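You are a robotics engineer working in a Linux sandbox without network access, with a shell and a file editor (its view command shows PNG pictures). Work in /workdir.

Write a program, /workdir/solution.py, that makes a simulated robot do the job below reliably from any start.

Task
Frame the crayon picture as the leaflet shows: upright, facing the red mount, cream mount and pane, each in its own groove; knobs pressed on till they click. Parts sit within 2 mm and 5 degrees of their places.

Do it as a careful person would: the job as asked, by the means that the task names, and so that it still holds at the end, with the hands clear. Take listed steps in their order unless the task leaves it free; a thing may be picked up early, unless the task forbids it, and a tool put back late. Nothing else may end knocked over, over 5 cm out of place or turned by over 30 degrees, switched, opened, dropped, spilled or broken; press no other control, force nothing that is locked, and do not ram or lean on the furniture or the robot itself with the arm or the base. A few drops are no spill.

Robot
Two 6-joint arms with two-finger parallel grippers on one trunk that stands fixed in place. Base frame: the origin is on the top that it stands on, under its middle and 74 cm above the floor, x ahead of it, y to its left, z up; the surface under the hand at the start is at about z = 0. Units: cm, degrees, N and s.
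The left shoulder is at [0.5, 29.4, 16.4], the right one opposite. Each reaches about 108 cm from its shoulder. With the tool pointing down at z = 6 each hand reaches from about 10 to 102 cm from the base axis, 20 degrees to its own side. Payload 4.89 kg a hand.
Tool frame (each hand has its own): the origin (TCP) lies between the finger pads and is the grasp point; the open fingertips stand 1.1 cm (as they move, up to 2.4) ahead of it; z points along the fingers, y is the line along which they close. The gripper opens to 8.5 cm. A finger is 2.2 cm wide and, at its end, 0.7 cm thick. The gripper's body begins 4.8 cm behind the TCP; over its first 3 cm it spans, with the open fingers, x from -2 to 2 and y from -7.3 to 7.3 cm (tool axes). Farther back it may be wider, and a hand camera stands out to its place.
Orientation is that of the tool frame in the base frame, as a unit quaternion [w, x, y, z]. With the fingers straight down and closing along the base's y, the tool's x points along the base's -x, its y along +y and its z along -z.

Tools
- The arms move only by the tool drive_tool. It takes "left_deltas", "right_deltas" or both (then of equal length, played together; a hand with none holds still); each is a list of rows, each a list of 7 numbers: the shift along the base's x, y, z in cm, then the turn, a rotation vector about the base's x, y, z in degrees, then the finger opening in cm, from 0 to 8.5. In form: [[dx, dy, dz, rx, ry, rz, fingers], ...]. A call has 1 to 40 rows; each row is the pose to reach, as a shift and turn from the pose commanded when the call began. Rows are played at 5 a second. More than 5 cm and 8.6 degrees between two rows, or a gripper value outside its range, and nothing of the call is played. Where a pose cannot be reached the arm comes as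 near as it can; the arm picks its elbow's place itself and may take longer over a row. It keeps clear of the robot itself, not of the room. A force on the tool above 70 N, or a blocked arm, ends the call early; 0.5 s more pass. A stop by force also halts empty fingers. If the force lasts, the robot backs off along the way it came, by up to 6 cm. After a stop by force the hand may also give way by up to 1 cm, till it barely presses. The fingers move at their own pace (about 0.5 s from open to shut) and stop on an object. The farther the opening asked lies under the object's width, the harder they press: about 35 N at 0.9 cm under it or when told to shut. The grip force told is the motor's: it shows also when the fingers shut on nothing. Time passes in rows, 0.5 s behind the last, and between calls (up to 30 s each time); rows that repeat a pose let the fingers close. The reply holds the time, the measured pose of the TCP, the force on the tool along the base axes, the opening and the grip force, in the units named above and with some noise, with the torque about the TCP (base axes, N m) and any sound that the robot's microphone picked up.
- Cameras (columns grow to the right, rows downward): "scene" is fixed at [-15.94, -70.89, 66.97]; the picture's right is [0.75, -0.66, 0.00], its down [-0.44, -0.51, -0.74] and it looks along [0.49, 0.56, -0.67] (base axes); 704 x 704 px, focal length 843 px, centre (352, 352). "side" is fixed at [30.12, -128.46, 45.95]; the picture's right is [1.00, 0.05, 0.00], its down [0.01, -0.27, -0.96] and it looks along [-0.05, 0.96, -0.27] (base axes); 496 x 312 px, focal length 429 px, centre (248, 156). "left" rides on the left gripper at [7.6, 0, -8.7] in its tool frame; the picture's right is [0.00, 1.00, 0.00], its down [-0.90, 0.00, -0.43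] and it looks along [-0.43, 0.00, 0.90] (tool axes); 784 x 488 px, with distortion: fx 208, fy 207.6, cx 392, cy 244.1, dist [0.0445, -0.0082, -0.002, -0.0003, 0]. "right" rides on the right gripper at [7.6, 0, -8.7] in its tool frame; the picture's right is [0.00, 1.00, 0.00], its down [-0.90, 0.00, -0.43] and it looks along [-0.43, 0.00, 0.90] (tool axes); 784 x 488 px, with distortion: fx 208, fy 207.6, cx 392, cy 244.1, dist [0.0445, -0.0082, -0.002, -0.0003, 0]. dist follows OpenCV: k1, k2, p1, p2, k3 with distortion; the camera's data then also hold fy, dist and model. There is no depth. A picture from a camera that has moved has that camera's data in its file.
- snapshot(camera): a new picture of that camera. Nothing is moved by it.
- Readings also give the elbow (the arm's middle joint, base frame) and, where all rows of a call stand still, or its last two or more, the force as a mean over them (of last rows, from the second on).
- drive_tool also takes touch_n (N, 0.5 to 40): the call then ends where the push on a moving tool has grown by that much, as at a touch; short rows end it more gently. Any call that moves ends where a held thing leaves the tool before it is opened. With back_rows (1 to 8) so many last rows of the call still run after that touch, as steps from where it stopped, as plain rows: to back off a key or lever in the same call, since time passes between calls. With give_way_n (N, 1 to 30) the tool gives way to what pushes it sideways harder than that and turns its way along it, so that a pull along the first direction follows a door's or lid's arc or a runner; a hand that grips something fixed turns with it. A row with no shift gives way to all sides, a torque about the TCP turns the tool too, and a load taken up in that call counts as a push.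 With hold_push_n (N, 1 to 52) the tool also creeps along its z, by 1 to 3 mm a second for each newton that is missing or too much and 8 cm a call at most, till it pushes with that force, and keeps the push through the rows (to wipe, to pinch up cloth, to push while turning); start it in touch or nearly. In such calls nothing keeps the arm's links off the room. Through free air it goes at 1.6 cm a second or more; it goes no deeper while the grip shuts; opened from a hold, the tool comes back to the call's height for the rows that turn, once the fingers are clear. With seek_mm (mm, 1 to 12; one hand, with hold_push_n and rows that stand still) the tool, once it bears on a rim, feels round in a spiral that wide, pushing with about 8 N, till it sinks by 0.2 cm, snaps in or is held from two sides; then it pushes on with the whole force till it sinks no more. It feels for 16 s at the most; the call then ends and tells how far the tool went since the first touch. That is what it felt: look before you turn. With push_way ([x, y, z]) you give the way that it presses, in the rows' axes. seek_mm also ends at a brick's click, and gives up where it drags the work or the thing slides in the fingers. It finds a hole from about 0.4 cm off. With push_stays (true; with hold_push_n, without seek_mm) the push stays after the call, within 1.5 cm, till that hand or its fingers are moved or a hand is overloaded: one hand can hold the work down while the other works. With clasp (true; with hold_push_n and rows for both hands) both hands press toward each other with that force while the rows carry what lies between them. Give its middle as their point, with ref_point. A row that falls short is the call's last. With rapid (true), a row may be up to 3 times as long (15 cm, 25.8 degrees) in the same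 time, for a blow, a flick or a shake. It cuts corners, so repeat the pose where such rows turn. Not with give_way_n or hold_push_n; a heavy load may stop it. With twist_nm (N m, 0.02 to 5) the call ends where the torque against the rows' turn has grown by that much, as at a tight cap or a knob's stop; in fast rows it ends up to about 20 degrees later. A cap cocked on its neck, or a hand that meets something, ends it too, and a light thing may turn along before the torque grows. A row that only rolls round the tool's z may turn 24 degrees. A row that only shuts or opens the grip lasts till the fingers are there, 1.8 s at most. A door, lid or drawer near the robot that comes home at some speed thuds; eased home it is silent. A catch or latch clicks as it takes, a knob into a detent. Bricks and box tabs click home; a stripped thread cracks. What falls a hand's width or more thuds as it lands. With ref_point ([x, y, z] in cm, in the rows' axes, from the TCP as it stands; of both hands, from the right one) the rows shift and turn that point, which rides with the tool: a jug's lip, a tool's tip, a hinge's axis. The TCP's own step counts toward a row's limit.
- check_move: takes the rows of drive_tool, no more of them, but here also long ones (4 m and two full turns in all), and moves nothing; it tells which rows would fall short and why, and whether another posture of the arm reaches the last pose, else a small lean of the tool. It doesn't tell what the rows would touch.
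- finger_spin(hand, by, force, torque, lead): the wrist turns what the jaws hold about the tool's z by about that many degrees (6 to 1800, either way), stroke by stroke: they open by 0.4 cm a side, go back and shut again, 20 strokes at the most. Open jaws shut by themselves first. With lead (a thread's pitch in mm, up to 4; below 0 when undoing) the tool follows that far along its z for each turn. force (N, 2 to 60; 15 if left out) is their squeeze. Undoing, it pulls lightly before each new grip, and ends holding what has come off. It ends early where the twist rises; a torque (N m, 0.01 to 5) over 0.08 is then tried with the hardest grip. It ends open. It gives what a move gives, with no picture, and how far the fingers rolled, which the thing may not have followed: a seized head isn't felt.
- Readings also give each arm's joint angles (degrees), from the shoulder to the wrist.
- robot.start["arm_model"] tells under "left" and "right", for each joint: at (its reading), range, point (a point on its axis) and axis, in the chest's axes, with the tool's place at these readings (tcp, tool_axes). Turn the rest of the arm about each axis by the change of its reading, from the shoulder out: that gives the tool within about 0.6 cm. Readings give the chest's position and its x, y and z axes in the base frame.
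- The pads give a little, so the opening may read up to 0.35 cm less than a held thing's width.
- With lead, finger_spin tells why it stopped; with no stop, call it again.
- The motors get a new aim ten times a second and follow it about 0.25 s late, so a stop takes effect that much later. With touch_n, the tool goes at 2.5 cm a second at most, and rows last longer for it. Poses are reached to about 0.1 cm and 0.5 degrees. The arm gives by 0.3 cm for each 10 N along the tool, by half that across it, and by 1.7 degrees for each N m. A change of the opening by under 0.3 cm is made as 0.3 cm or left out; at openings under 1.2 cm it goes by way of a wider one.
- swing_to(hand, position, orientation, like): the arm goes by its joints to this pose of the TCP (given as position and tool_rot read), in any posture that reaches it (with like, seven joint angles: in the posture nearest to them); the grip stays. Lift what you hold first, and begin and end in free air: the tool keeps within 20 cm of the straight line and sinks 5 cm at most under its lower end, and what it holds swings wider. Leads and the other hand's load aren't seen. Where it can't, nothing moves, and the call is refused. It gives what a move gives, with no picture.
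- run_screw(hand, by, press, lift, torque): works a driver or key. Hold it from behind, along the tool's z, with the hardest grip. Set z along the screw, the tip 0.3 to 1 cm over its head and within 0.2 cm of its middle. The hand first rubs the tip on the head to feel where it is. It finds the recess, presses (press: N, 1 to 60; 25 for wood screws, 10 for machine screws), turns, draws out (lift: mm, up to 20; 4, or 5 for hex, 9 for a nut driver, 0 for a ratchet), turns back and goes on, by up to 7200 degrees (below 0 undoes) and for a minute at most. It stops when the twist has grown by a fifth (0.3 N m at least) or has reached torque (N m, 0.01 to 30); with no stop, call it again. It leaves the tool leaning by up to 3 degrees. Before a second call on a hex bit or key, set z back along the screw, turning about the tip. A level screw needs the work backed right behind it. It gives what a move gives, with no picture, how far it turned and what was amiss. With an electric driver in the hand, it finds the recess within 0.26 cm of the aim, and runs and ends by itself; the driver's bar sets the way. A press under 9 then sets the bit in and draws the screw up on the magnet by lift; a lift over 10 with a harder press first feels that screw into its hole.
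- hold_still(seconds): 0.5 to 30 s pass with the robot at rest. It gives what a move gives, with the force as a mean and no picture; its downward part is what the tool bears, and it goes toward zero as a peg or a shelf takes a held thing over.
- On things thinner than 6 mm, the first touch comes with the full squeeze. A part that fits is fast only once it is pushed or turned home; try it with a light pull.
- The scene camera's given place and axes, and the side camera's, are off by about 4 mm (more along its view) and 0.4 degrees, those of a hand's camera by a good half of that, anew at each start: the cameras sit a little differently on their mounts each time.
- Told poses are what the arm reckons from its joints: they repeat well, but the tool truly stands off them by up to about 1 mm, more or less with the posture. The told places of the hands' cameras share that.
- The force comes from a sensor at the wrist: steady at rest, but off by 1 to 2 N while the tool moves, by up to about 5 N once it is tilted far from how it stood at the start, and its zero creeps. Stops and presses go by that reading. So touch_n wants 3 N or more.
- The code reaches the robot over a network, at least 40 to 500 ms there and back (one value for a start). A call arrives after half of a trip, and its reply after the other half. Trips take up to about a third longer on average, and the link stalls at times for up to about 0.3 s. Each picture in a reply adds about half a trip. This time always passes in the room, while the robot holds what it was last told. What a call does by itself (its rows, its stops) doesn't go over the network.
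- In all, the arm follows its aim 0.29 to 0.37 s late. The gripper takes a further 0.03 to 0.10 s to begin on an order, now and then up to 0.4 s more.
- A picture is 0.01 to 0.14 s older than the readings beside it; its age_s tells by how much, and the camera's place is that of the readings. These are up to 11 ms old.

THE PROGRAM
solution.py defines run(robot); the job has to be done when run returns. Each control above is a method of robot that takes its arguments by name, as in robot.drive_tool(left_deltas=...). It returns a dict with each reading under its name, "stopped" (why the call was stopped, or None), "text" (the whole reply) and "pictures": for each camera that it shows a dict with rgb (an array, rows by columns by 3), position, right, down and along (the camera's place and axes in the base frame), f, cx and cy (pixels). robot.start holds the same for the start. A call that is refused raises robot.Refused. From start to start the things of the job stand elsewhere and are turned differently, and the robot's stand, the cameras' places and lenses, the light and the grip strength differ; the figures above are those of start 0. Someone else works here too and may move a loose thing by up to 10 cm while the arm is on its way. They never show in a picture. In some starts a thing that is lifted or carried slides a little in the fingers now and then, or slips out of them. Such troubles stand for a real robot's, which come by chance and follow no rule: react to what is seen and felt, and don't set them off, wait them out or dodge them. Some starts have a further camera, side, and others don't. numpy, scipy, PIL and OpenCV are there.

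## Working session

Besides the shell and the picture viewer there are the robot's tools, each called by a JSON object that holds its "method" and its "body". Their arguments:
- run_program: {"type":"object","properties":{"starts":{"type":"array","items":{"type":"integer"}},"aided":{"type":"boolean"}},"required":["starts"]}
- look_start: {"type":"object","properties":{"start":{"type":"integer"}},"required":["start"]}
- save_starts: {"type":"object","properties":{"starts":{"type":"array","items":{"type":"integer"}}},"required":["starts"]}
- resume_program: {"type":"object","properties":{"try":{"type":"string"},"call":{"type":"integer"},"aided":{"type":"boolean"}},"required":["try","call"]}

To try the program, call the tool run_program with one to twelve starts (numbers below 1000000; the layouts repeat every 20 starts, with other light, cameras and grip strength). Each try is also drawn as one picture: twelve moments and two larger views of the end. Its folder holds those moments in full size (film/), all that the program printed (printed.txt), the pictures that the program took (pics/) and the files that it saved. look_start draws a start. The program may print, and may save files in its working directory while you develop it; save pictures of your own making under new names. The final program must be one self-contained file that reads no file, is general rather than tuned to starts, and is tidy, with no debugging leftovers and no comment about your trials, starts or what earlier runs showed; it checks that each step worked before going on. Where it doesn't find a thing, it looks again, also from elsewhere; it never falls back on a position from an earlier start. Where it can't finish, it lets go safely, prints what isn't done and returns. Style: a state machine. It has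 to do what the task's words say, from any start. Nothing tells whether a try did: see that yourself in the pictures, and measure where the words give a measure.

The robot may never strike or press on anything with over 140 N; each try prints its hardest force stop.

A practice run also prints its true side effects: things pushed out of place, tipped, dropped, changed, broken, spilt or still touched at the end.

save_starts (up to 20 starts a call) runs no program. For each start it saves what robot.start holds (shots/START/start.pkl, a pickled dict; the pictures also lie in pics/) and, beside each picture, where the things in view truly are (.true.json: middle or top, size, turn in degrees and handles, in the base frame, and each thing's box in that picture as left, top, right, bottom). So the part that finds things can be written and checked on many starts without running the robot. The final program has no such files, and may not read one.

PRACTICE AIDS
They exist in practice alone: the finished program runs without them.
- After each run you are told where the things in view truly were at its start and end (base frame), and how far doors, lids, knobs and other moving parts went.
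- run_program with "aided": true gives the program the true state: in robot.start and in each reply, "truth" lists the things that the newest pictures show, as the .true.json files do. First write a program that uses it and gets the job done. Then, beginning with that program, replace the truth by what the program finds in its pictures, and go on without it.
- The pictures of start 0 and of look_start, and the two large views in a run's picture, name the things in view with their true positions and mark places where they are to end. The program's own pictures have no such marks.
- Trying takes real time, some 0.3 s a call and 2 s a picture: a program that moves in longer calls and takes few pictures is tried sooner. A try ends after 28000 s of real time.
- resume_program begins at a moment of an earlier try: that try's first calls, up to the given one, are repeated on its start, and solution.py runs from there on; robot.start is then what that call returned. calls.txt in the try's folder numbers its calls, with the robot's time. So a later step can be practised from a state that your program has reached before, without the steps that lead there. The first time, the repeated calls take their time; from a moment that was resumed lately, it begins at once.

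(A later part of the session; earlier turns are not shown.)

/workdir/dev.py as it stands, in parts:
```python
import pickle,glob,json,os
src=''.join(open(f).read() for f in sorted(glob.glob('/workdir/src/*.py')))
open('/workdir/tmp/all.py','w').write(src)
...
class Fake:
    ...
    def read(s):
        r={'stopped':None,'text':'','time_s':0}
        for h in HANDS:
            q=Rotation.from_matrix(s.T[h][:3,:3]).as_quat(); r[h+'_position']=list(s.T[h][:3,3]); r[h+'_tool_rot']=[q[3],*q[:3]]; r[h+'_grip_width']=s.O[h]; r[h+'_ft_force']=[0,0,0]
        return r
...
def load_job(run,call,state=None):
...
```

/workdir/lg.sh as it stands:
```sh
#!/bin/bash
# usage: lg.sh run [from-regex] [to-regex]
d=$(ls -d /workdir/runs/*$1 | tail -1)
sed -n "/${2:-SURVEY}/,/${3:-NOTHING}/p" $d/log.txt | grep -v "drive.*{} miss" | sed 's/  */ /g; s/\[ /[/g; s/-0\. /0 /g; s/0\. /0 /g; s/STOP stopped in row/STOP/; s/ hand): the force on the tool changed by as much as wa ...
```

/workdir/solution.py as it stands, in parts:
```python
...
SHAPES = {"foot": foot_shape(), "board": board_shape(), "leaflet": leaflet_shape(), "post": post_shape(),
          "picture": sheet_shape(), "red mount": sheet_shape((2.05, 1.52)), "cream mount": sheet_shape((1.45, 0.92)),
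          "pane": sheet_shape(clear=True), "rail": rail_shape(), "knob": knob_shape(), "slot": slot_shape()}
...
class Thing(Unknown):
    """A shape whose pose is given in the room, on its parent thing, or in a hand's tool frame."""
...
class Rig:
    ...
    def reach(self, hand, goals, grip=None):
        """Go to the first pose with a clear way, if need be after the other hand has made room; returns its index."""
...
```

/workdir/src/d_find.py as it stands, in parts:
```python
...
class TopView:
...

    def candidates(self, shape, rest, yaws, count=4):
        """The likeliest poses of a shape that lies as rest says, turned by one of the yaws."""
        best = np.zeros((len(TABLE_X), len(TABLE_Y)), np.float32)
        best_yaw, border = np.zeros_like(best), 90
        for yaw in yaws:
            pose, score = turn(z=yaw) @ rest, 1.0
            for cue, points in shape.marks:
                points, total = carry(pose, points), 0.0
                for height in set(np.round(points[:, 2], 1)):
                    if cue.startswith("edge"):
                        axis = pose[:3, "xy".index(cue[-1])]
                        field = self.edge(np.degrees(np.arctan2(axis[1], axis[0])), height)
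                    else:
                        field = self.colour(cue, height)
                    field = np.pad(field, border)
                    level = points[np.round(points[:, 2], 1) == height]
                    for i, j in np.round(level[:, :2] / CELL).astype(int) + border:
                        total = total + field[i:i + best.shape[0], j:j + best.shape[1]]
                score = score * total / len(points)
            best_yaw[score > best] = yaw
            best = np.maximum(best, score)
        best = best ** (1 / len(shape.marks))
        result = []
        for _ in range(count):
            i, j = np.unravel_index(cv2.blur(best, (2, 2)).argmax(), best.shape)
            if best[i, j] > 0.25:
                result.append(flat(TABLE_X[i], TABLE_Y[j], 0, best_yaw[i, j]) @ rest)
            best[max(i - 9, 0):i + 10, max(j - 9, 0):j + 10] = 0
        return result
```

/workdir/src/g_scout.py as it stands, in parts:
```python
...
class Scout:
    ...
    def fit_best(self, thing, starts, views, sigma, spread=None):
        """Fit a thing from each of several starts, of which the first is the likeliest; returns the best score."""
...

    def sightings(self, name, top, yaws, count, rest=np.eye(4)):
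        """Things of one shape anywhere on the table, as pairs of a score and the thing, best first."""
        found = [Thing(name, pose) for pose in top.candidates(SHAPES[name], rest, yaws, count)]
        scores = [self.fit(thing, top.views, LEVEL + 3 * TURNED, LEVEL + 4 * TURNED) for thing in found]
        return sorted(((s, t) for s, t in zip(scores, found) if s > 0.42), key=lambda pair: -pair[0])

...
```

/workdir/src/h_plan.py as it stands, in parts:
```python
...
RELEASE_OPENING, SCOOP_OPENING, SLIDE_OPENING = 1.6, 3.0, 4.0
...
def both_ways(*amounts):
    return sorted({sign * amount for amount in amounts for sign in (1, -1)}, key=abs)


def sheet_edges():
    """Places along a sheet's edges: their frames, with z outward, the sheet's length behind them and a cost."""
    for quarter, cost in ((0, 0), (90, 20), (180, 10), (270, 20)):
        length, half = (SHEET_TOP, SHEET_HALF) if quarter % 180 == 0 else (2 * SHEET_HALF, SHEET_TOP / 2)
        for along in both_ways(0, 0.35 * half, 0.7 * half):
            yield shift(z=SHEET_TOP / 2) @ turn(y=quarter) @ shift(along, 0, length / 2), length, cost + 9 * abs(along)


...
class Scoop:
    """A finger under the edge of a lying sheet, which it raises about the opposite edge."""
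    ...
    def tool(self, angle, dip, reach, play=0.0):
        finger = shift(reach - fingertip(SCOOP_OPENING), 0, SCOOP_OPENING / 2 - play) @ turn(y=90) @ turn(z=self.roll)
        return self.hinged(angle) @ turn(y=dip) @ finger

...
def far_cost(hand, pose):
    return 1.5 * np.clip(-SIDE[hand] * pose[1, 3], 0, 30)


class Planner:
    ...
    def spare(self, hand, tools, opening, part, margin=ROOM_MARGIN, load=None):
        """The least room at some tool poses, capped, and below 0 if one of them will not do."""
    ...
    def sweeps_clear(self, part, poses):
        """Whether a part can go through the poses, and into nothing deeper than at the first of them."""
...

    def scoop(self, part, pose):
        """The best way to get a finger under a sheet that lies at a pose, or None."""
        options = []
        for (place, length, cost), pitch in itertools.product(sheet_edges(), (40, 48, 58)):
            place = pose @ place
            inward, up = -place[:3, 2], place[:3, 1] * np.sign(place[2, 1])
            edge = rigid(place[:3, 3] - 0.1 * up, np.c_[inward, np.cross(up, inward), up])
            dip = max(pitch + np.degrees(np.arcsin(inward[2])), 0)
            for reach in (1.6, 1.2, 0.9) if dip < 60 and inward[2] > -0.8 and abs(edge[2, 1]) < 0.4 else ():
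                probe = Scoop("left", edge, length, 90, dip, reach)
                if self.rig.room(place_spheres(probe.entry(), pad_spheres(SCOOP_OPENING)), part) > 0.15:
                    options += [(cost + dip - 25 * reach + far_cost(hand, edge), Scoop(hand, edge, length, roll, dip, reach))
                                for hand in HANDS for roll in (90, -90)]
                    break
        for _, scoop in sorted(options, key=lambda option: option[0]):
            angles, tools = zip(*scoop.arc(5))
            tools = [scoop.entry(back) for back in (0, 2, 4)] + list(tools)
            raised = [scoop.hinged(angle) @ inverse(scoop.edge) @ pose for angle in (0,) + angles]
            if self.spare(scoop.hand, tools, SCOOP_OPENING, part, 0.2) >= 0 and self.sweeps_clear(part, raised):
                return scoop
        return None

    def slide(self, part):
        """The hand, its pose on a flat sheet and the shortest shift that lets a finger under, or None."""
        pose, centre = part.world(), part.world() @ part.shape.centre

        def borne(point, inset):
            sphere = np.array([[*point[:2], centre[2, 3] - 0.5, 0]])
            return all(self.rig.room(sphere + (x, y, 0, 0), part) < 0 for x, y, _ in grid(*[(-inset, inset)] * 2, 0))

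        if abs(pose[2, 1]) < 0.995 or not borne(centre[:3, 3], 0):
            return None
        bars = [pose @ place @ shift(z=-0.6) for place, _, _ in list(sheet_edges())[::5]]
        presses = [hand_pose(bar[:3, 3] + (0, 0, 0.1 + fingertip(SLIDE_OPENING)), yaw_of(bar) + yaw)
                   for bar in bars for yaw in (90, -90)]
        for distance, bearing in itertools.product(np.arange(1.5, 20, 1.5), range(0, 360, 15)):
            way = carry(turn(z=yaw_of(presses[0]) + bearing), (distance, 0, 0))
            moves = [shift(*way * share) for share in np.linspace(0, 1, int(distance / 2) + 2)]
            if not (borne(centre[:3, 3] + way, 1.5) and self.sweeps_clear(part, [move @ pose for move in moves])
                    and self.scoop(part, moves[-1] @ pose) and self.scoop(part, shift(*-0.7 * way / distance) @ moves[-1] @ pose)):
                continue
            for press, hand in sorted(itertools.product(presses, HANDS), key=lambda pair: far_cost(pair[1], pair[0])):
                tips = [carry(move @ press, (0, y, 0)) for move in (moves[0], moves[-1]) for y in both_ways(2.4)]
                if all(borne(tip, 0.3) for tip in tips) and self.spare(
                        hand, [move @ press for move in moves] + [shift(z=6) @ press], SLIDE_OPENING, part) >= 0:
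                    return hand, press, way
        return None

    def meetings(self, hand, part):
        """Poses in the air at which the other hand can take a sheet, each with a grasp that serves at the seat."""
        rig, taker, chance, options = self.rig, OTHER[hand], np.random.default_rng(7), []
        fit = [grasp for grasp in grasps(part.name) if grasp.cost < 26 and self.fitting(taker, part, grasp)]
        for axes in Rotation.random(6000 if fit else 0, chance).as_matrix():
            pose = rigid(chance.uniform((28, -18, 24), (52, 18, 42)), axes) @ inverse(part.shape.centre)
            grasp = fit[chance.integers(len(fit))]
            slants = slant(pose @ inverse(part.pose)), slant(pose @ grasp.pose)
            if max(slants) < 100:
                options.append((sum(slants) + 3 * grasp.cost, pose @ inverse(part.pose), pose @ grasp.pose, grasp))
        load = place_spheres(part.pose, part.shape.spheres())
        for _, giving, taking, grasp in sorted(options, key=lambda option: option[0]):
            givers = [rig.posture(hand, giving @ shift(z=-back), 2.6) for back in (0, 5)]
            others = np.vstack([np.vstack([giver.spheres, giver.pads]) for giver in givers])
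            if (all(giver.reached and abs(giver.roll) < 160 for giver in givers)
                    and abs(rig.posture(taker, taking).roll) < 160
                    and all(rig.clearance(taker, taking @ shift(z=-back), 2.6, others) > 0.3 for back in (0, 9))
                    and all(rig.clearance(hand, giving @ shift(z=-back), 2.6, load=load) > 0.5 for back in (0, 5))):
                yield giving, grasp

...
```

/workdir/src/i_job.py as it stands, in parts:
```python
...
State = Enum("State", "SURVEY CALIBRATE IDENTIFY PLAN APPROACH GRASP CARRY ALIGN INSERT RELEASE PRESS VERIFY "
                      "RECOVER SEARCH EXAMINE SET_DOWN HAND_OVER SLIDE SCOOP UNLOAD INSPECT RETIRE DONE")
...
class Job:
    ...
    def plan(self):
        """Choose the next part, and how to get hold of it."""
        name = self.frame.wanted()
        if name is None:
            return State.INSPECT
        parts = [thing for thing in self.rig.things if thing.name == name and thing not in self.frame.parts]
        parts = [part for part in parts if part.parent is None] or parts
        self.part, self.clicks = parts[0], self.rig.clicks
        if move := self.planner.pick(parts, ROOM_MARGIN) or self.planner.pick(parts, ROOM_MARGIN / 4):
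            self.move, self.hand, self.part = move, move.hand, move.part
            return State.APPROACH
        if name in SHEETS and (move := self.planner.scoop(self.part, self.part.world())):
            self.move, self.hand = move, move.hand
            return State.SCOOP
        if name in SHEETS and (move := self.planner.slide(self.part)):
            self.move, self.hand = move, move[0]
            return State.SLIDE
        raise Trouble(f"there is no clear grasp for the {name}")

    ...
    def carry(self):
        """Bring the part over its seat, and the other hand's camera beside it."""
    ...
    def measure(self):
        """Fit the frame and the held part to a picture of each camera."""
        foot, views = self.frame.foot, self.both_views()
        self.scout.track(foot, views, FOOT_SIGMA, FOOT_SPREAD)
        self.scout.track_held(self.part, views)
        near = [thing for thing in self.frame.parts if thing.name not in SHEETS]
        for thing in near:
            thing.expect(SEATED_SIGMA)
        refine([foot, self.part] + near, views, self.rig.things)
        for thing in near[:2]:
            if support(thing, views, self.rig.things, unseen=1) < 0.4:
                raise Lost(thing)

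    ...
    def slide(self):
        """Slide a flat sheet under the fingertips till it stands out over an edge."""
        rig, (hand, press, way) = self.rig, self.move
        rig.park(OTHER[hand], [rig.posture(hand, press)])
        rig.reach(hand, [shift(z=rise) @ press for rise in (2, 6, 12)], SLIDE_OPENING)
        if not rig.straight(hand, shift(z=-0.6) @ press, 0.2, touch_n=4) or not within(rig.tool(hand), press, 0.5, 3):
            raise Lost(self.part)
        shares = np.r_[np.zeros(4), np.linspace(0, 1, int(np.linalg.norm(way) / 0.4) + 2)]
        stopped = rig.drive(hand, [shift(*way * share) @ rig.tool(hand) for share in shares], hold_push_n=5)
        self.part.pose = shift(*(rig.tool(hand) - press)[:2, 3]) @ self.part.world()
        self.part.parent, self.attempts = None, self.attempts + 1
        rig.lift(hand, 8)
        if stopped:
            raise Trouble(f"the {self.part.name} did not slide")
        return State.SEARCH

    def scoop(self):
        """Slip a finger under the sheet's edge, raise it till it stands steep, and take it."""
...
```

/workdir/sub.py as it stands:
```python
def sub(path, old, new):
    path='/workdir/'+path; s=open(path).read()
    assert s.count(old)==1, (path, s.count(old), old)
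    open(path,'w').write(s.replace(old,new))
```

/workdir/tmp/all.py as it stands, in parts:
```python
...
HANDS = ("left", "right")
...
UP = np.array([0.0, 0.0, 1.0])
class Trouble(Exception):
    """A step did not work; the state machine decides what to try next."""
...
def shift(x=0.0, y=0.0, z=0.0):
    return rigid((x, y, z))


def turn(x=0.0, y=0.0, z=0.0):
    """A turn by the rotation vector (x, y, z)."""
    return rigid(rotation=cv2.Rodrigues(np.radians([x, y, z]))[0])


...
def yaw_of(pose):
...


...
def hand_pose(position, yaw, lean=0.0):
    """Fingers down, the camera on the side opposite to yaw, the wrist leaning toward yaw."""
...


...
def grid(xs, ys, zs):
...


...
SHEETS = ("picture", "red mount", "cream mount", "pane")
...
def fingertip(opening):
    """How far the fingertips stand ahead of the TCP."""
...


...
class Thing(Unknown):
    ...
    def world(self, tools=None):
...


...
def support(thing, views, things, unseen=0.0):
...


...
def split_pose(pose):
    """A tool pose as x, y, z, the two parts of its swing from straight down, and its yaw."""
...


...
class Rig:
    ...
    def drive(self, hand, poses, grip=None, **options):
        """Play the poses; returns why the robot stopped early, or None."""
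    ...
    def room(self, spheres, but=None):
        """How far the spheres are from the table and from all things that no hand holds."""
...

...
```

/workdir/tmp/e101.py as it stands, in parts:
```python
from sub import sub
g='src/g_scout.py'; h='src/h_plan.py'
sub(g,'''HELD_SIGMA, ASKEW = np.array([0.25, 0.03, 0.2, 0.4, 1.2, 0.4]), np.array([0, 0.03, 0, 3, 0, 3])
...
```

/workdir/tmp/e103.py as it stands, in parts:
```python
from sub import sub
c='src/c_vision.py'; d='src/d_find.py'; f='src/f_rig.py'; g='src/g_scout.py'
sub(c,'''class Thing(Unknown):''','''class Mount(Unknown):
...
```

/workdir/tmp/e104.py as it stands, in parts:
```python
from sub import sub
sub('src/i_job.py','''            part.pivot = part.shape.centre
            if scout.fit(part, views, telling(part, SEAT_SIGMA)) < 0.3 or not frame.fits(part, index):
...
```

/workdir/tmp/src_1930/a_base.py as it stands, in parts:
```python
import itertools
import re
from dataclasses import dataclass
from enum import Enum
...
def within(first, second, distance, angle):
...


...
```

```bash
cd /workdir && cat > tmp/e105.py <<'EOF'
from sub import sub
h='src/h_plan.py'; j='src/i_job.py'
s=open('/workdir/'+h).read()
a=s.index('    def slide(self, part):'); b=s.index('    def meetings(')
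new='''    def presses(self, part):
        """Clear ways to set both fingertips on the rim of a flat sheet, best first: the hand, its pose, the two spots."""
        options = []
        for (place, _, cost), yaw, lean, hand in itertools.product(sheet_edges(), (90, -90), both_ways(0, 20, 35), HANDS):
            rim = part.world() @ place @ shift(z=-0.5)
            press = hand_pose(rim[:3, 3] + 0.1 * UP, yaw_of(rim) + yaw, lean)
            press = press @ shift(1.1 * np.sign(lean), 0, -fingertip(SLIDE_OPENING))
            spots = carry(rim, grid(both_ways(SLIDE_OPENING / 2 + 0.4), 0, 0))
            if self.spare(hand, [press, shift(z=4) @ press], SLIDE_OPENING, part) >= 0:
                options.append((cost / 3 + abs(lean) + far_cost(hand, press), hand, press, spots))
        return [option[1:] for option in sorted(options, key=lambda option: option[0])]

    def slide(self, part):
        """The hand, its pose on a flat sheet and the shortest shift that lets a finger under, or None."""
        pose, centre = part.world(), carry(part.world() @ part.shape.centre, (0, 0, 0))

        def borne(point, inset):
            sphere = np.array([[*point[:2], centre[2] - 0.5, 0]])
            return all(self.rig.room(sphere + (x, y, 0, 0), part) < 0 for x, y, _ in grid(*[(-inset, inset)] * 2, 0))

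        presses = self.presses(part) if abs(pose[2, 1]) > 0.995 and borne(centre, 0) else []
        for distance, bearing in itertools.product(np.arange(1.5, 20, 1.5), range(0, 360, 15)) if presses else ():
            way = carry(turn(z=yaw_of(pose) + bearing), (distance, 0, 0))
            moves = [shift(*way * share) for share in np.linspace(0, 1, int(distance / 2) + 2)]
            if (borne(centre + way, 1.5) and self.sweeps_clear(part, [move @ pose for move in moves])
                    and all(self.scoop(part, shift(*way * (1 - short / distance)) @ pose) for short in (0, 0.7))):
                for hand, press, spots in presses:
                    if (all(borne(spot, 0.3) for spot in np.vstack([spots, spots + way]))
                            and self.spare(hand, [move @ press for move in moves], SLIDE_OPENING, part) >= 0):
                        return hand, press, way
        return None

'''
open('/workdir/'+h,'w').write(s[:a]+new+s[b:])
sub(j,'''        stopped = rig.drive(hand, [shift(*way * share) @ rig.tool(hand) for share in shares], hold_push_n=5)
''','''        poses = [shift(*way * share) @ rig.tool(hand) for share in shares]
        stopped = rig.drive(hand, poses, hold_push_n=5, push_way=[0, 0, -1])
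''')
sub(j,'''        raise Trouble(f"there is no clear grasp for the {name}")''','''        self.attempts += 3
        raise Trouble(f"there is no clear grasp for the {name}")''')
EOF
./py tmp/e105.py; cat > tmp/why3.py <<'EOF'
from dev import *
import sys,time
job=load_job(sys.argv[1],int(sys.argv[2]),'plan'); t=time.process_time()
print(job.plan(),time.process_time()-t); m=job.move
print(m[0],split_pose(m[1]),m[2]) if isinstance(m,tuple) else print(m)
EOF
./py tmp/why3.py 046_start303 240;  python3 build.py log stop STOP_AT=5 @046_start303:240:plan
```

```text
State.SLIDE 3.8893500790000006
left [  27.718   38.168    4.445  -33.05    11.519 -109.215] [-1.136 -0.98   0.   ]
resume 240 plan
2607 lines
```

{"method": "resume_program", "body": {"try": "046_start303", "call": 240}}

```text
start 303: the program ran to its end; ended at 1207 s after 157 calls; force stops 0; side effects: none; picture: runs/047_start303/film.png
truly, at the start (base frame, cm): slate frame foot middle [34.8, 0.0, 1.3], turned -92.0 degrees; grooved frame post middle [40.7, -37.6, 8.8], turned -82.0 degrees; grooved frame post middle [41.7, -45.0, 8.8], turned -82.0 degrees; frame top rail middle [33.8, -31.4, 3.3], turned 8.0 degrees; mounted crayon picture middle [28.4, 33.1, 6.7], turned -109.0 degrees; red window mount middle [40.2, 29.0, 6.6], turned -109.0 degrees; cream window mount middle [22.6, 35.1, 6.6], turned -109.0 degrees; acrylic pane middle [34.2, 31.1, 6.6], turned -109.0 degrees; brass frame knob middle [28.8, -39.2, 2.7], turned -82.0 degrees; brass frame knob middle [29.8, -46.6, 2.7], turned -82.0 degrees; frame parts board middle [34.9, -39.4, 1.6], turned -82.0 degrees; picture frame leaflet middle [62.5, -2.5, 13.3], turned -90.0 degrees; sheet board middle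 [32.2, 31.8, 0.9], turned -109.0 degrees
truly, at the end (base frame, cm): slate frame foot middle [34.8, 0.0, 1.3], turned -92.0 degrees; grooved frame post middle [35.0, 9.0, 9.4], turned -92.0 degrees; grooved frame post middle [34.5, -9.0, 9.4], turned 88.0 degrees; frame top rail middle [33.8, -31.4, 3.3], turned 8.0 degrees; mounted crayon picture middle [35.8, -0.1, 8.7], turned -92.0 degrees; red window mount middle [35.1, 0.0, 8.7], turned -92.0 degrees; cream window mount middle [34.4, 0.0, 8.7], turned -92.0 degrees; acrylic pane middle [34.3, 31.0, 6.6], turned -109.0 degrees; brass frame knob middle [28.8, -39.2, 2.7], turned -82.0 degrees; brass frame knob middle [29.8, -46.6, 2.7], turned -82.0 degrees; picture frame leaflet middle [62.5, -2.5, 13.3], turned -90.0 degrees; sheet board middle [32.2, 31.7, 0.9], turned -109.0 degrees
scoop: the fingers did not get the cream mount
Not done: the pane is not put in; the rail is not put in; the knob is not put in; the knob is not put in
mounted 5 clicks 0
```

```bash
cd /workdir; W=175 ./lg.sh 047_start303 "PLAN" | grep -v "fit#\|joint#" | head -70
```

```text
 674.6 == PLAN cream mount left call 240 cpu 1
 674.6 plan left cream mount [-1.14 -0.98 0 ]
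 674.6 == SLIDE cream mount left call 240 cpu 5
 695.2 drive left {'touch_n': 4} miss [-0.3 -0.04 -0.48 -0.02 -0.15 0.01] F [2.7 -2.4 1.2] open 4.00 STOP 13 (left) touch
 698.1 drive left {'hold_push_n': 5, 'push_way': [0, 0, -1]} miss [0.07 0.04 -0.04 -0.09 0.11 -0.07] F [3.5 -1.2 3.4] open 4.00 
 700.7 == SEARCH cream mount left call 246 cpu 6
 802.3 FOUND cream mount [26.2 28.73 1.88] z axis [0.95 -0.32 0 ] y axis [0 0 1.] []
 802.3 misfit cream mount [28.54 9.09 -6.82 89.05 -13.62 -13.46]
 802.3 == PLAN cream mount left call 278 cpu 43
 802.3 plan left cream mount entry [23.34 20.41 3.69 47.24 -16.38 -18.85] dip 40 0.9 17.04
 802.3 == SCOOP cream mount left call 278 cpu 44
 824.0 drive left {'touch_n': 4} miss [0.08 0.06 0.01 -0.36 -0.28 0.23] F [-3.5 0.8 0.5] open 3.00 
 833.7 drive left {'touch_n': 4} miss [-0.04 0.06 -0.01 0.04 0.34 -0.39] F [-1.4 0.4 0.5] open 3.00 
 843.8 drive left {'touch_n': 15} miss [-0.03 0.05 0.08 0 0 0 ] F [-1.1 0.7 -0.4] open 3.00 
 843.8 !! TROUBLE the fingers did not get the cream mount
 843.8 == RECOVER cream mount left call 289 cpu 44
 843.8 == SEARCH cream mount left call 289 cpu 44
 942.9 FOUND cream mount [26.5 29.58 1.88] z axis [0.94 -0.33 0.01] y axis [0.01 0 -1. ] []
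 942.9 misfit cream mount [-29.43 -8.79 -6.82 -88.75 13.66 -13.72]
 942.9 == PLAN cream mount left call 321 cpu 81
 942.9 plan left cream mount [-0.49 -1.42 0 ]
 942.9 == SLIDE cream mount left call 321 cpu 83
 963.2 drive left {'touch_n': 4} miss [-0.3 0 -0.5 0.02 -0.25 -0.12] F [3.2 -2.5 0.3] open 4.00 STOP 14 (left) touch
 966.1 drive left {'hold_push_n': 5, 'push_way': [0, 0, -1]} miss [0.12 0.04 -0.03 0.05 0.18 0.06] F [2. 0.1 6.3] open 4.04 
 968.8 == SEARCH cream mount left call 326 cpu 84
1059.5 FOUND cream mount [26.18 28.49 1.89] z axis [0.94 -0.33 0.01] y axis [-0.01 0 1. ] []
1059.5 misfit cream mount [28.33 8.93 -6.81 88.85 -14.02 -13.98]
1059.5 == PLAN cream mount left call 352 cpu 119
1059.5 plan left cream mount entry [23.32 20.41 3.52 47.05 -16.92 -19.3 ] dip 40 1.2 17.04
1059.5 == SCOOP cream mount left call 352 cpu 119
1074.8 drive left {'touch_n': 4} miss [-0.02 -0.03 0.04 -0.12 -0.15 0.2 ] F [-3.3 1.6 0.4] open 3.00 
1084.3 drive left {'touch_n': 4} miss [-0.02 0.05 -0.02 0.17 -0.07 -0.13] F [-1.1 1. -0.2] open 3.00 
1093.2 drive left {'touch_n': 15} rel [35.57 12.97 12.14 87.38 42.72 -67.91] F [-1.2 0.8 -0.5] open 0.16 
1093.2 == EXAMINE cream mount left call 362 cpu 120
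1116.7 == CARRY cream mount left call 369 cpu 132
1116.7 == HAND_OVER cream mount left call 369 cpu 132
1150.0 drive right {'touch_n': 4} miss [0.06 -0.02 0 -0.15 -0.02 -0.21] F [1.3 -1.1 0.7] open 2.60 
1155.7 drive left {} rel [-15.53 -10.32 24.13 11.19 10.73 -122.39] F [1. -3.3 -2.7] open 2.60 
1162.9 == CARRY cream mount right call 381 cpu 137
1178.1 == ALIGN cream mount right call 385 cpu 138
1183.9 drive right {'touch_n': 4} rel [0 0 17.06 0.18 -0.02 0.17] F [1. -1. 0.] open 0.16 
1188.7 drive right {'touch_n': 3} rel [0.01 -0.01 12.74 0.18 -0.02 0.17] F [0.6 -0.9 0.5] open 0.16 
1188.7 == INSERT cream mount right call 389 cpu 140
1192.8 drive right {'touch_n': 4} rel [0.03 -0.01 11.59 0.18 -0.02 0.17] F [0.4 -1.1 0.9] open 0.16 
1199.4 drive right {'touch_n': 4} rel [0.05 0.02 3.43 0.18 -0.02 0.17] F [0.8 -0.9 -0.1] open 0.16 
1201.1 drive right {'touch_n': 4} rel [0.03 0.02 3.23 0.18 -0.02 0.17] F [1.3 -1.1 0.1] open 0.16 
1201.1 == RELEASE cream mount right call 392 cpu 140
1206.2 == VERIFY cream mount right call 395 cpu 140
1206.2 misfit cream mount [-0.04 0.02 -0.03 -0.27 -0.05 0.15]
```

```bash
cd /workdir && cat > tmp/e106.py <<'EOF'
from sub import sub
h='src/h_plan.py'; j='src/i_job.py'
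sub(h,'''    def scoop(self, part, pose):
        """The best way to get a finger under a sheet that lies at a pose, or None."""''','''    def scoop(self, part, pose, reaches):
        """The best way to get a finger by one of the reaches under a sheet that lies at a pose, or None."""''')
sub(h,"for reach in (1.6, 1.2, 0.9) if dip < 60","for reach in reaches if dip < 60")
sub(h,"all(self.scoop(part, shift(*way * (1 - short / distance)) @ pose) for short in (0, 0.7))):","all(self.scoop(part, shift(*way * (1 - short / distance)) @ pose, [1.6]) for short in (0, 0.4))):")
sub(j,'''        if name in SHEETS and (move := self.planner.scoop(self.part, self.part.world())):
            self.move, self.hand = move, move.hand
            return State.SCOOP
        if name in SHEETS and (move := self.planner.slide(self.part)):
            self.move, self.hand = move, move[0]
            return State.SLIDE
''','''        for reaches in ((1.6, 1.2), (0.9,)) if name in SHEETS else ():
            if move := self.planner.scoop(self.part, self.part.world(), reaches):
                self.move, self.hand = move, move.hand
                return State.SCOOP
            if 1.6 in reaches and (move := self.planner.slide(self.part)):
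                self.move, self.hand = move, move[0]
                return State.SLIDE
''')
EOF
./py tmp/e106.py; ./py tmp/why3.py 046_start303 240; grep -n -B14 -A22 "TROUBLE" runs/046_start309/log.txt | sed 's/  */ /g; s/\[ /[/g; s/-0\. /0 /g; s/0\. /0 /g' | cut -c1-210
```

```text
352- 604.2 == GRASP knob right call 282 cpu 64
353- 605.6 rest [-0.1 0.5 1.1]
354- 607.2 drive right {} miss [0 0 0 0 0 0.] F [-0.1 0.3 1.2] open 2.74 
355- 609.0 drive right {} miss [0 0 0.01 0 0 0 ] F [0 0.4 0.8] open 2.20 
356- 611.3 drive right {'touch_n': 15} rel [2.72 -34.58 -12.54 -0.26 0.42 -97.98] F [-0.1 0.2 0.5] open 2.20 
357- 612.5 rest [-0.2 0.2 0.4]
358- 614.0 drive right {'touch_n': 15} rel [2.74 -34.59 -12.11 -0.26 0.42 -97.98] F [-0.4 0.1 0.6] open 2.20 
359- 614.0 == CARRY knob right call 288 cpu 64
360- 618.6 fit#418 board [73] 0.91 moved [0.06 0.06 0 0 0 -0.02]
361- 622.6 == ALIGN knob right call 291 cpu 65
362- 622.6 fit#421 foot [74, 75] 0.73 moved [-0.16 -0.04 0.02 0 0 -0.04]
363- 622.6 fit#424 knob [74, 75] 0.77 moved [0.09 0 -0.09 0 0 0 ]
364- 622.6 fit#427 knob [74, 75] 0.40 moved [-0.04 -0.01 0.05 0 0 0 ]
365- 622.6 joint#428 [74, 75] foot 0.72 [0.02 0.02 0.03 0.01 0 -0.08] | knob 0.78 [-0.01 -0.01 0 0 0 0 ] | post 0.75 [-0.02 -0.04 0 0.06 -0.1 0.03] | post 0.35 [0 0.02 0.01 -0.04 -0.01 -0.02] | rail 0.55 [0.02 
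366: 622.6 !! TROUBLE the post is not where it was
367- 622.6 == RECOVER knob right call 293 cpu 66
368- 625.2 drive right {} rel [0.06 0.16 3.9 0.05 0.16 0 ] F [0.4 -0.2 0.4] open 2.20 
369- 627.5 drive right {'touch_n': 20} rel [0.06 0.15 5.37 0.05 0.16 0 ] F [-0.5 -0.6 0.1] open 2.20 
370- 628.6 drive right {'touch_n': 15} rel [0.06 0.15 5.36 0.05 0.16 0 ] F [-0.5 -0.3 0.1] open 2.20 
371- 652.6 fit#431 foot [76, 77, 78, 79] 0.81 moved [0.12 0.09 0 0 0 0.24]
372- 652.6 fit#434 foot [76, 77, 78, 79] 0.81 moved [-0.27 0.11 0 0 0 0.24]
373- 652.6 fit#437 foot [76, 77, 78, 79] 0.35 moved [-0.3 0.09 0 0 0 0.23]
374- 652.6 fit#440 foot [76, 77, 78, 79] 0.30 moved [-0.4 0.23 0 0 0 1.94]
375- 652.6 fit#443 foot [76, 77, 78, 79] 0.39 moved [-0.75 1.13 0 0 0 2.95]
376- 652.6 fit#446 foot [76, 77, 78, 79] 0.27 moved [-0.52 0.03 0 0 0 0.41]
377- 652.6 fit#449 leaflet [76, 77, 78, 79] 0.85 moved [0.05 0.2 0 0 0 0.03]
378- 652.6 fit#452 leaflet [76, 77, 78, 79] 0.85 moved [-0.4 -0.01 0 0 0 0.03]
379- 652.6 fit#455 leaflet [76, 77, 78, 79] 0.29 moved [0.31 0.33 0 0 0 -0.02]
380- 652.6 fit#458 leaflet [76, 77, 78, 79] 0.28 moved [0.38 0.3 0 0 0 -0.06]
381- 652.6 fit#461 leaflet [76, 77, 78, 79] 0.31 moved [0.22 -0.45 0 0 0 -6.49]
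382- 652.6 fit#464 leaflet [76, 77, 78, 79] 0.37 moved [0.7 -1.57 0 0 0 3.03]
383- 652.6 fit#467 board [76, 77, 78, 79] 0.84 moved [-0.08 0 0 0 0 0.02]
384- 652.6 fit#470 board [76, 77, 78, 79] 0.84 moved [-0.07 -0.61 0 0 0 0.01]
385- 652.6 fit#473 board [76, 77, 78, 79] 0.56 moved [1.25 -0.27 0 0 0 -2.93]
386- 652.6 fit#476 board [76, 77, 78, 79] 0.48 moved [0.03 -0.38 0 0 0 -0.05]
387- 652.6 fit#479 board [76, 77, 78, 79] 0.89 moved [0.04 0.05 0 0 0 0 ]
388- 652.6 fit#482 board [76, 77, 78, 79] 0.89 moved [0.29 -0.32 0 0 0 0 ]Traceback (most recent call last):
  File "/workdir/tmp/why3.py", line 4, in <module>
    print(job.plan(),time.process_time()-t); m=job.move
          ~~~~~~~~^^
  File "/workdir/tmp/all.py", line 2112, in plan
    raise Trouble(f"there is no clear grasp for the {name}")
dev.Trouble: there is no clear grasp for the cream mount
```

```bash
cd /workdir && cat > tmp/e107.py <<'EOF'
from sub import sub
h='src/h_plan.py'; j='src/i_job.py'
sub(h,"@ pose, [1.6]) for short in (0, 0.4))):","@ pose, [1.2]) for short in (0, 0.5))):")
sub(j,'''        for thing in near[:2]:
            if support(thing, views, self.rig.things, unseen=1) < 0.4:
''','''        for thing in near[:2]:
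            if support(thing, views, self.rig.things, unseen=1) < (0.2 if self.part.name == "knob" else 0.4):
''')
EOF
./py tmp/e107.py; ./py tmp/why3.py 046_start303 240; cat src/*.py | awk 'length>120' | wc -l; for f in src/*.py; do awk -v f=$f 'length>120{print f":"FNR": "$0}' $f; done; for r in runs/039* runs/046*; do echo $(basename $r) $(grep -c "left the tool" $r/printed.txt) $(grep -c TROUBLE $r/log.txt); done | tr '\n' ';'
```

```text
State.SLIDE 2.2574974790000004
left [  27.718   38.168    4.445  -33.05    11.519 -109.215] [-1.136 -0.98   0.   ]
8
src/g_scout.py:178:         boards = [(score, Thing("board", board.pose @ turn(z=yaw))) for score, board in found["board"] for yaw in (0, 180)]
src/g_scout.py:273:                 starts = [pose for pose in top.candidates(thing.shape, np.eye(4), yaws, 6) if within(before, pose, 18, 90)]
src/h_plan.py:262:                     options += [(cost + dip - 25 * reach + far_cost(hand, edge), Scoop(hand, edge, length, roll, dip, reach))
src/h_plan.py:274:         """Clear ways to set both fingertips on the rim of a flat sheet, best first: the hand, its pose, the two spots."""
src/h_plan.py:276:         for (place, _, cost), yaw, lean, hand in itertools.product(sheet_edges(), (90, -90), both_ways(0, 20, 35), HANDS):
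src/h_plan.py:298:                     and all(self.scoop(part, shift(*way * (1 - short / distance)) @ pose, [1.2]) for short in (0, 0.5))):
src/h_plan.py:341:                 if self.rig.room(around) > 0 and self.spare(hand, [pose, pose @ shift(z=-4)], width + 1.0, part, 0.5) >= 0:
src/i_job.py:319:         rig.reach(hand, (goal for goal in goals if self.planner.spare(hand, [goal, shift(z=-3) @ goal], 0, part) >= 0), 0)
039_start300 0 0;039_start301 0 0;039_start302 0 0;039_start303 0 17;039_start304 0 14;039_start305 0 7;039_start306 0 0;039_start307 0 0;046_start303 2 15;046_start304 0 0;046_start308 0 0;046_start309 0 1;046_start310 0 0;046_start311 0 0;046_start312 0 0;046_start313 0 0;
```

```bash
cd /workdir && cat > tmp/e108.py <<'EOF'
from sub import sub
a='src/a_base.py'; g='src/g_scout.py'; h='src/h_plan.py'; j='src/i_job.py'
sub(a,'''import itertools
import re
''','''"""Frame the crayon picture as the leaflet shows.

The order is: both posts with their grooves facing each other, the picture, the red mount, the cream
mount, the pane, the rail, and the two knobs, which are pressed till they click.

All things are found by fitting the edges of their shapes to the pictures of the two hand cameras.
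The state machine (Job) takes each part through PLAN, APPROACH, GRASP, CARRY, ALIGN, INSERT, RELEASE,
PRESS and VERIFY. A step that fails leads to RECOVER, from where the part is looked for and taken anew.
"""

import itertools
import re
''')
sub(g,'''        boards = [(score, Thing("board", board.pose @ turn(z=yaw))) for score, board in found["board"] for yaw in (0, 180)]
''','''        boards = [(score, Thing("board", board.pose @ turn(z=yaw)))
                  for score, board in found["board"] for yaw in (0, 180)]
''')
sub(g,'''                starts = [pose for pose in top.candidates(thing.shape, np.eye(4), yaws, 6) if within(before, pose, 18, 90)]
                if self.fit_best(thing, [before] + starts,''','''                starts = [pose for pose in top.candidates(thing.shape, yaws, 6) if within(before, pose, 18, 90)]
                if self.fit_best(thing, [before] + starts,''')
sub(g,"def sightings(self, name, top, yaws, count, rest=np.eye(4)):","def sightings(self, name, top, yaws, count):")
sub(g,"top.candidates(SHAPES[name], rest, yaws, count)","top.candidates(SHAPES[name], yaws, count)")
d='src/d_find.py'
sub(d,'''    def candidates(self, shape, rest, yaws, count=4):
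        """The likeliest poses of a shape that lies as rest says, turned by one of the yaws."""''','''    def candidates(self, shape, yaws, count):
        """The likeliest poses of a shape that stands on the table, turned by one of the yaws."""''')
sub(d,"pose, score = turn(z=yaw) @ rest, 1.0","pose, score = turn(z=yaw), 1.0")
sub(d,"best_yaw[i, j]) @ rest)","best_yaw[i, j]))")
sub(h,'''                    options += [(cost + dip - 25 * reach + far_cost(hand, edge), Scoop(hand, edge, length, roll, dip, reach))
                                for hand in HANDS for roll in (90, -90)]
''','''                    options += [(cost + dip - 25 * reach + far_cost(hand, edge),
                                 Scoop(hand, edge, length, roll, dip, reach)) for hand in HANDS for roll in (90, -90)]
''')
sub(h,'''        """Clear ways to set both fingertips on the rim of a flat sheet, best first: the hand, its pose, the two spots."""
        options = []
        for (place, _, cost), yaw, lean, hand in itertools.product(sheet_edges(), (90, -90), both_ways(0, 20, 35), HANDS):
''','''        """Clear ways, best first, to set both fingertips on a flat sheet's rim: a hand, its pose and two spots."""
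        options, leans = [], both_ways(0, 20, 35)
        for (place, _, cost), yaw, lean, hand in itertools.product(sheet_edges(), (90, -90), leans, HANDS):
''')
sub(h,'''                    and all(self.scoop(part, shift(*way * (1 - short / distance)) @ pose, [1.2]) for short in (0, 0.5))):
''','''                    and all(self.scoop(part, shift(*way * share) @ pose, [1.2]) for share in (1, 1 - 0.5 / distance))):
''')
sub(h,'''                if self.rig.room(around) > 0 and self.spare(hand, [pose, pose @ shift(z=-4)], width + 1.0, part, 0.5) >= 0:
''','''                tools = [pose, pose @ shift(z=-4)]
                if self.rig.room(around) > 0 and self.spare(hand, tools, width + 1.0, part, 0.5) >= 0:
''')
sub(j,'''        rig.reach(hand, (goal for goal in goals if self.planner.spare(hand, [goal, shift(z=-3) @ goal], 0, part) >= 0), 0)
''','''        goals = (goal for goal in goals if self.planner.spare(hand, [goal, shift(z=-3) @ goal], 0, part) >= 0)
        rig.reach(hand, goals, 0)
''')
EOF
./py tmp/e108.py; cat src/*.py | awk 'length>120' | wc -l; python3 build.py; python3 -m pyflakes solution.py 2>&1 | head; cat > tmp/unused.py <<'EOF'
import ast,re,collections
s=open('/workdir/solution.py').read(); t=ast.parse(s)
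words=collections.Counter(re.findall(r'[A-Za-z_]\w*',s))
for n in ast.walk(t):
    if isinstance(n,(ast.FunctionDef,ast.ClassDef)) and words[n.name]<2 and words[n.name.upper()]<1: print('def',n.name)
for n in t.body:
    if isinstance(n,ast.Assign):
        for m in ast.walk(n.targets[0]):
            if isinstance(m,ast.Name) and words[m.id]<2: print('const',m.id)
for f in ast.walk(t):
    if isinstance(f,ast.FunctionDef):
        names=[m for m in ast.walk(f) if isinstance(m,ast.Name)]
        loads={m.id for m in names if isinstance(m.ctx,ast.Load)}
        for v in {m.id for m in names if isinstance(m.ctx,ast.Store)}|{a.arg for a in f.args.args}:
            if v not in loads and v not in('_','self'): print('local',f.name,v)
EOF
python3 tmp/unused.py; grep -c '"sky"\|not white' solution.py; python3 build.py log
```

```text
0
2502 lines
python3.13: No module named pyflakes
local name_sheets rig
3
2612 lines
```

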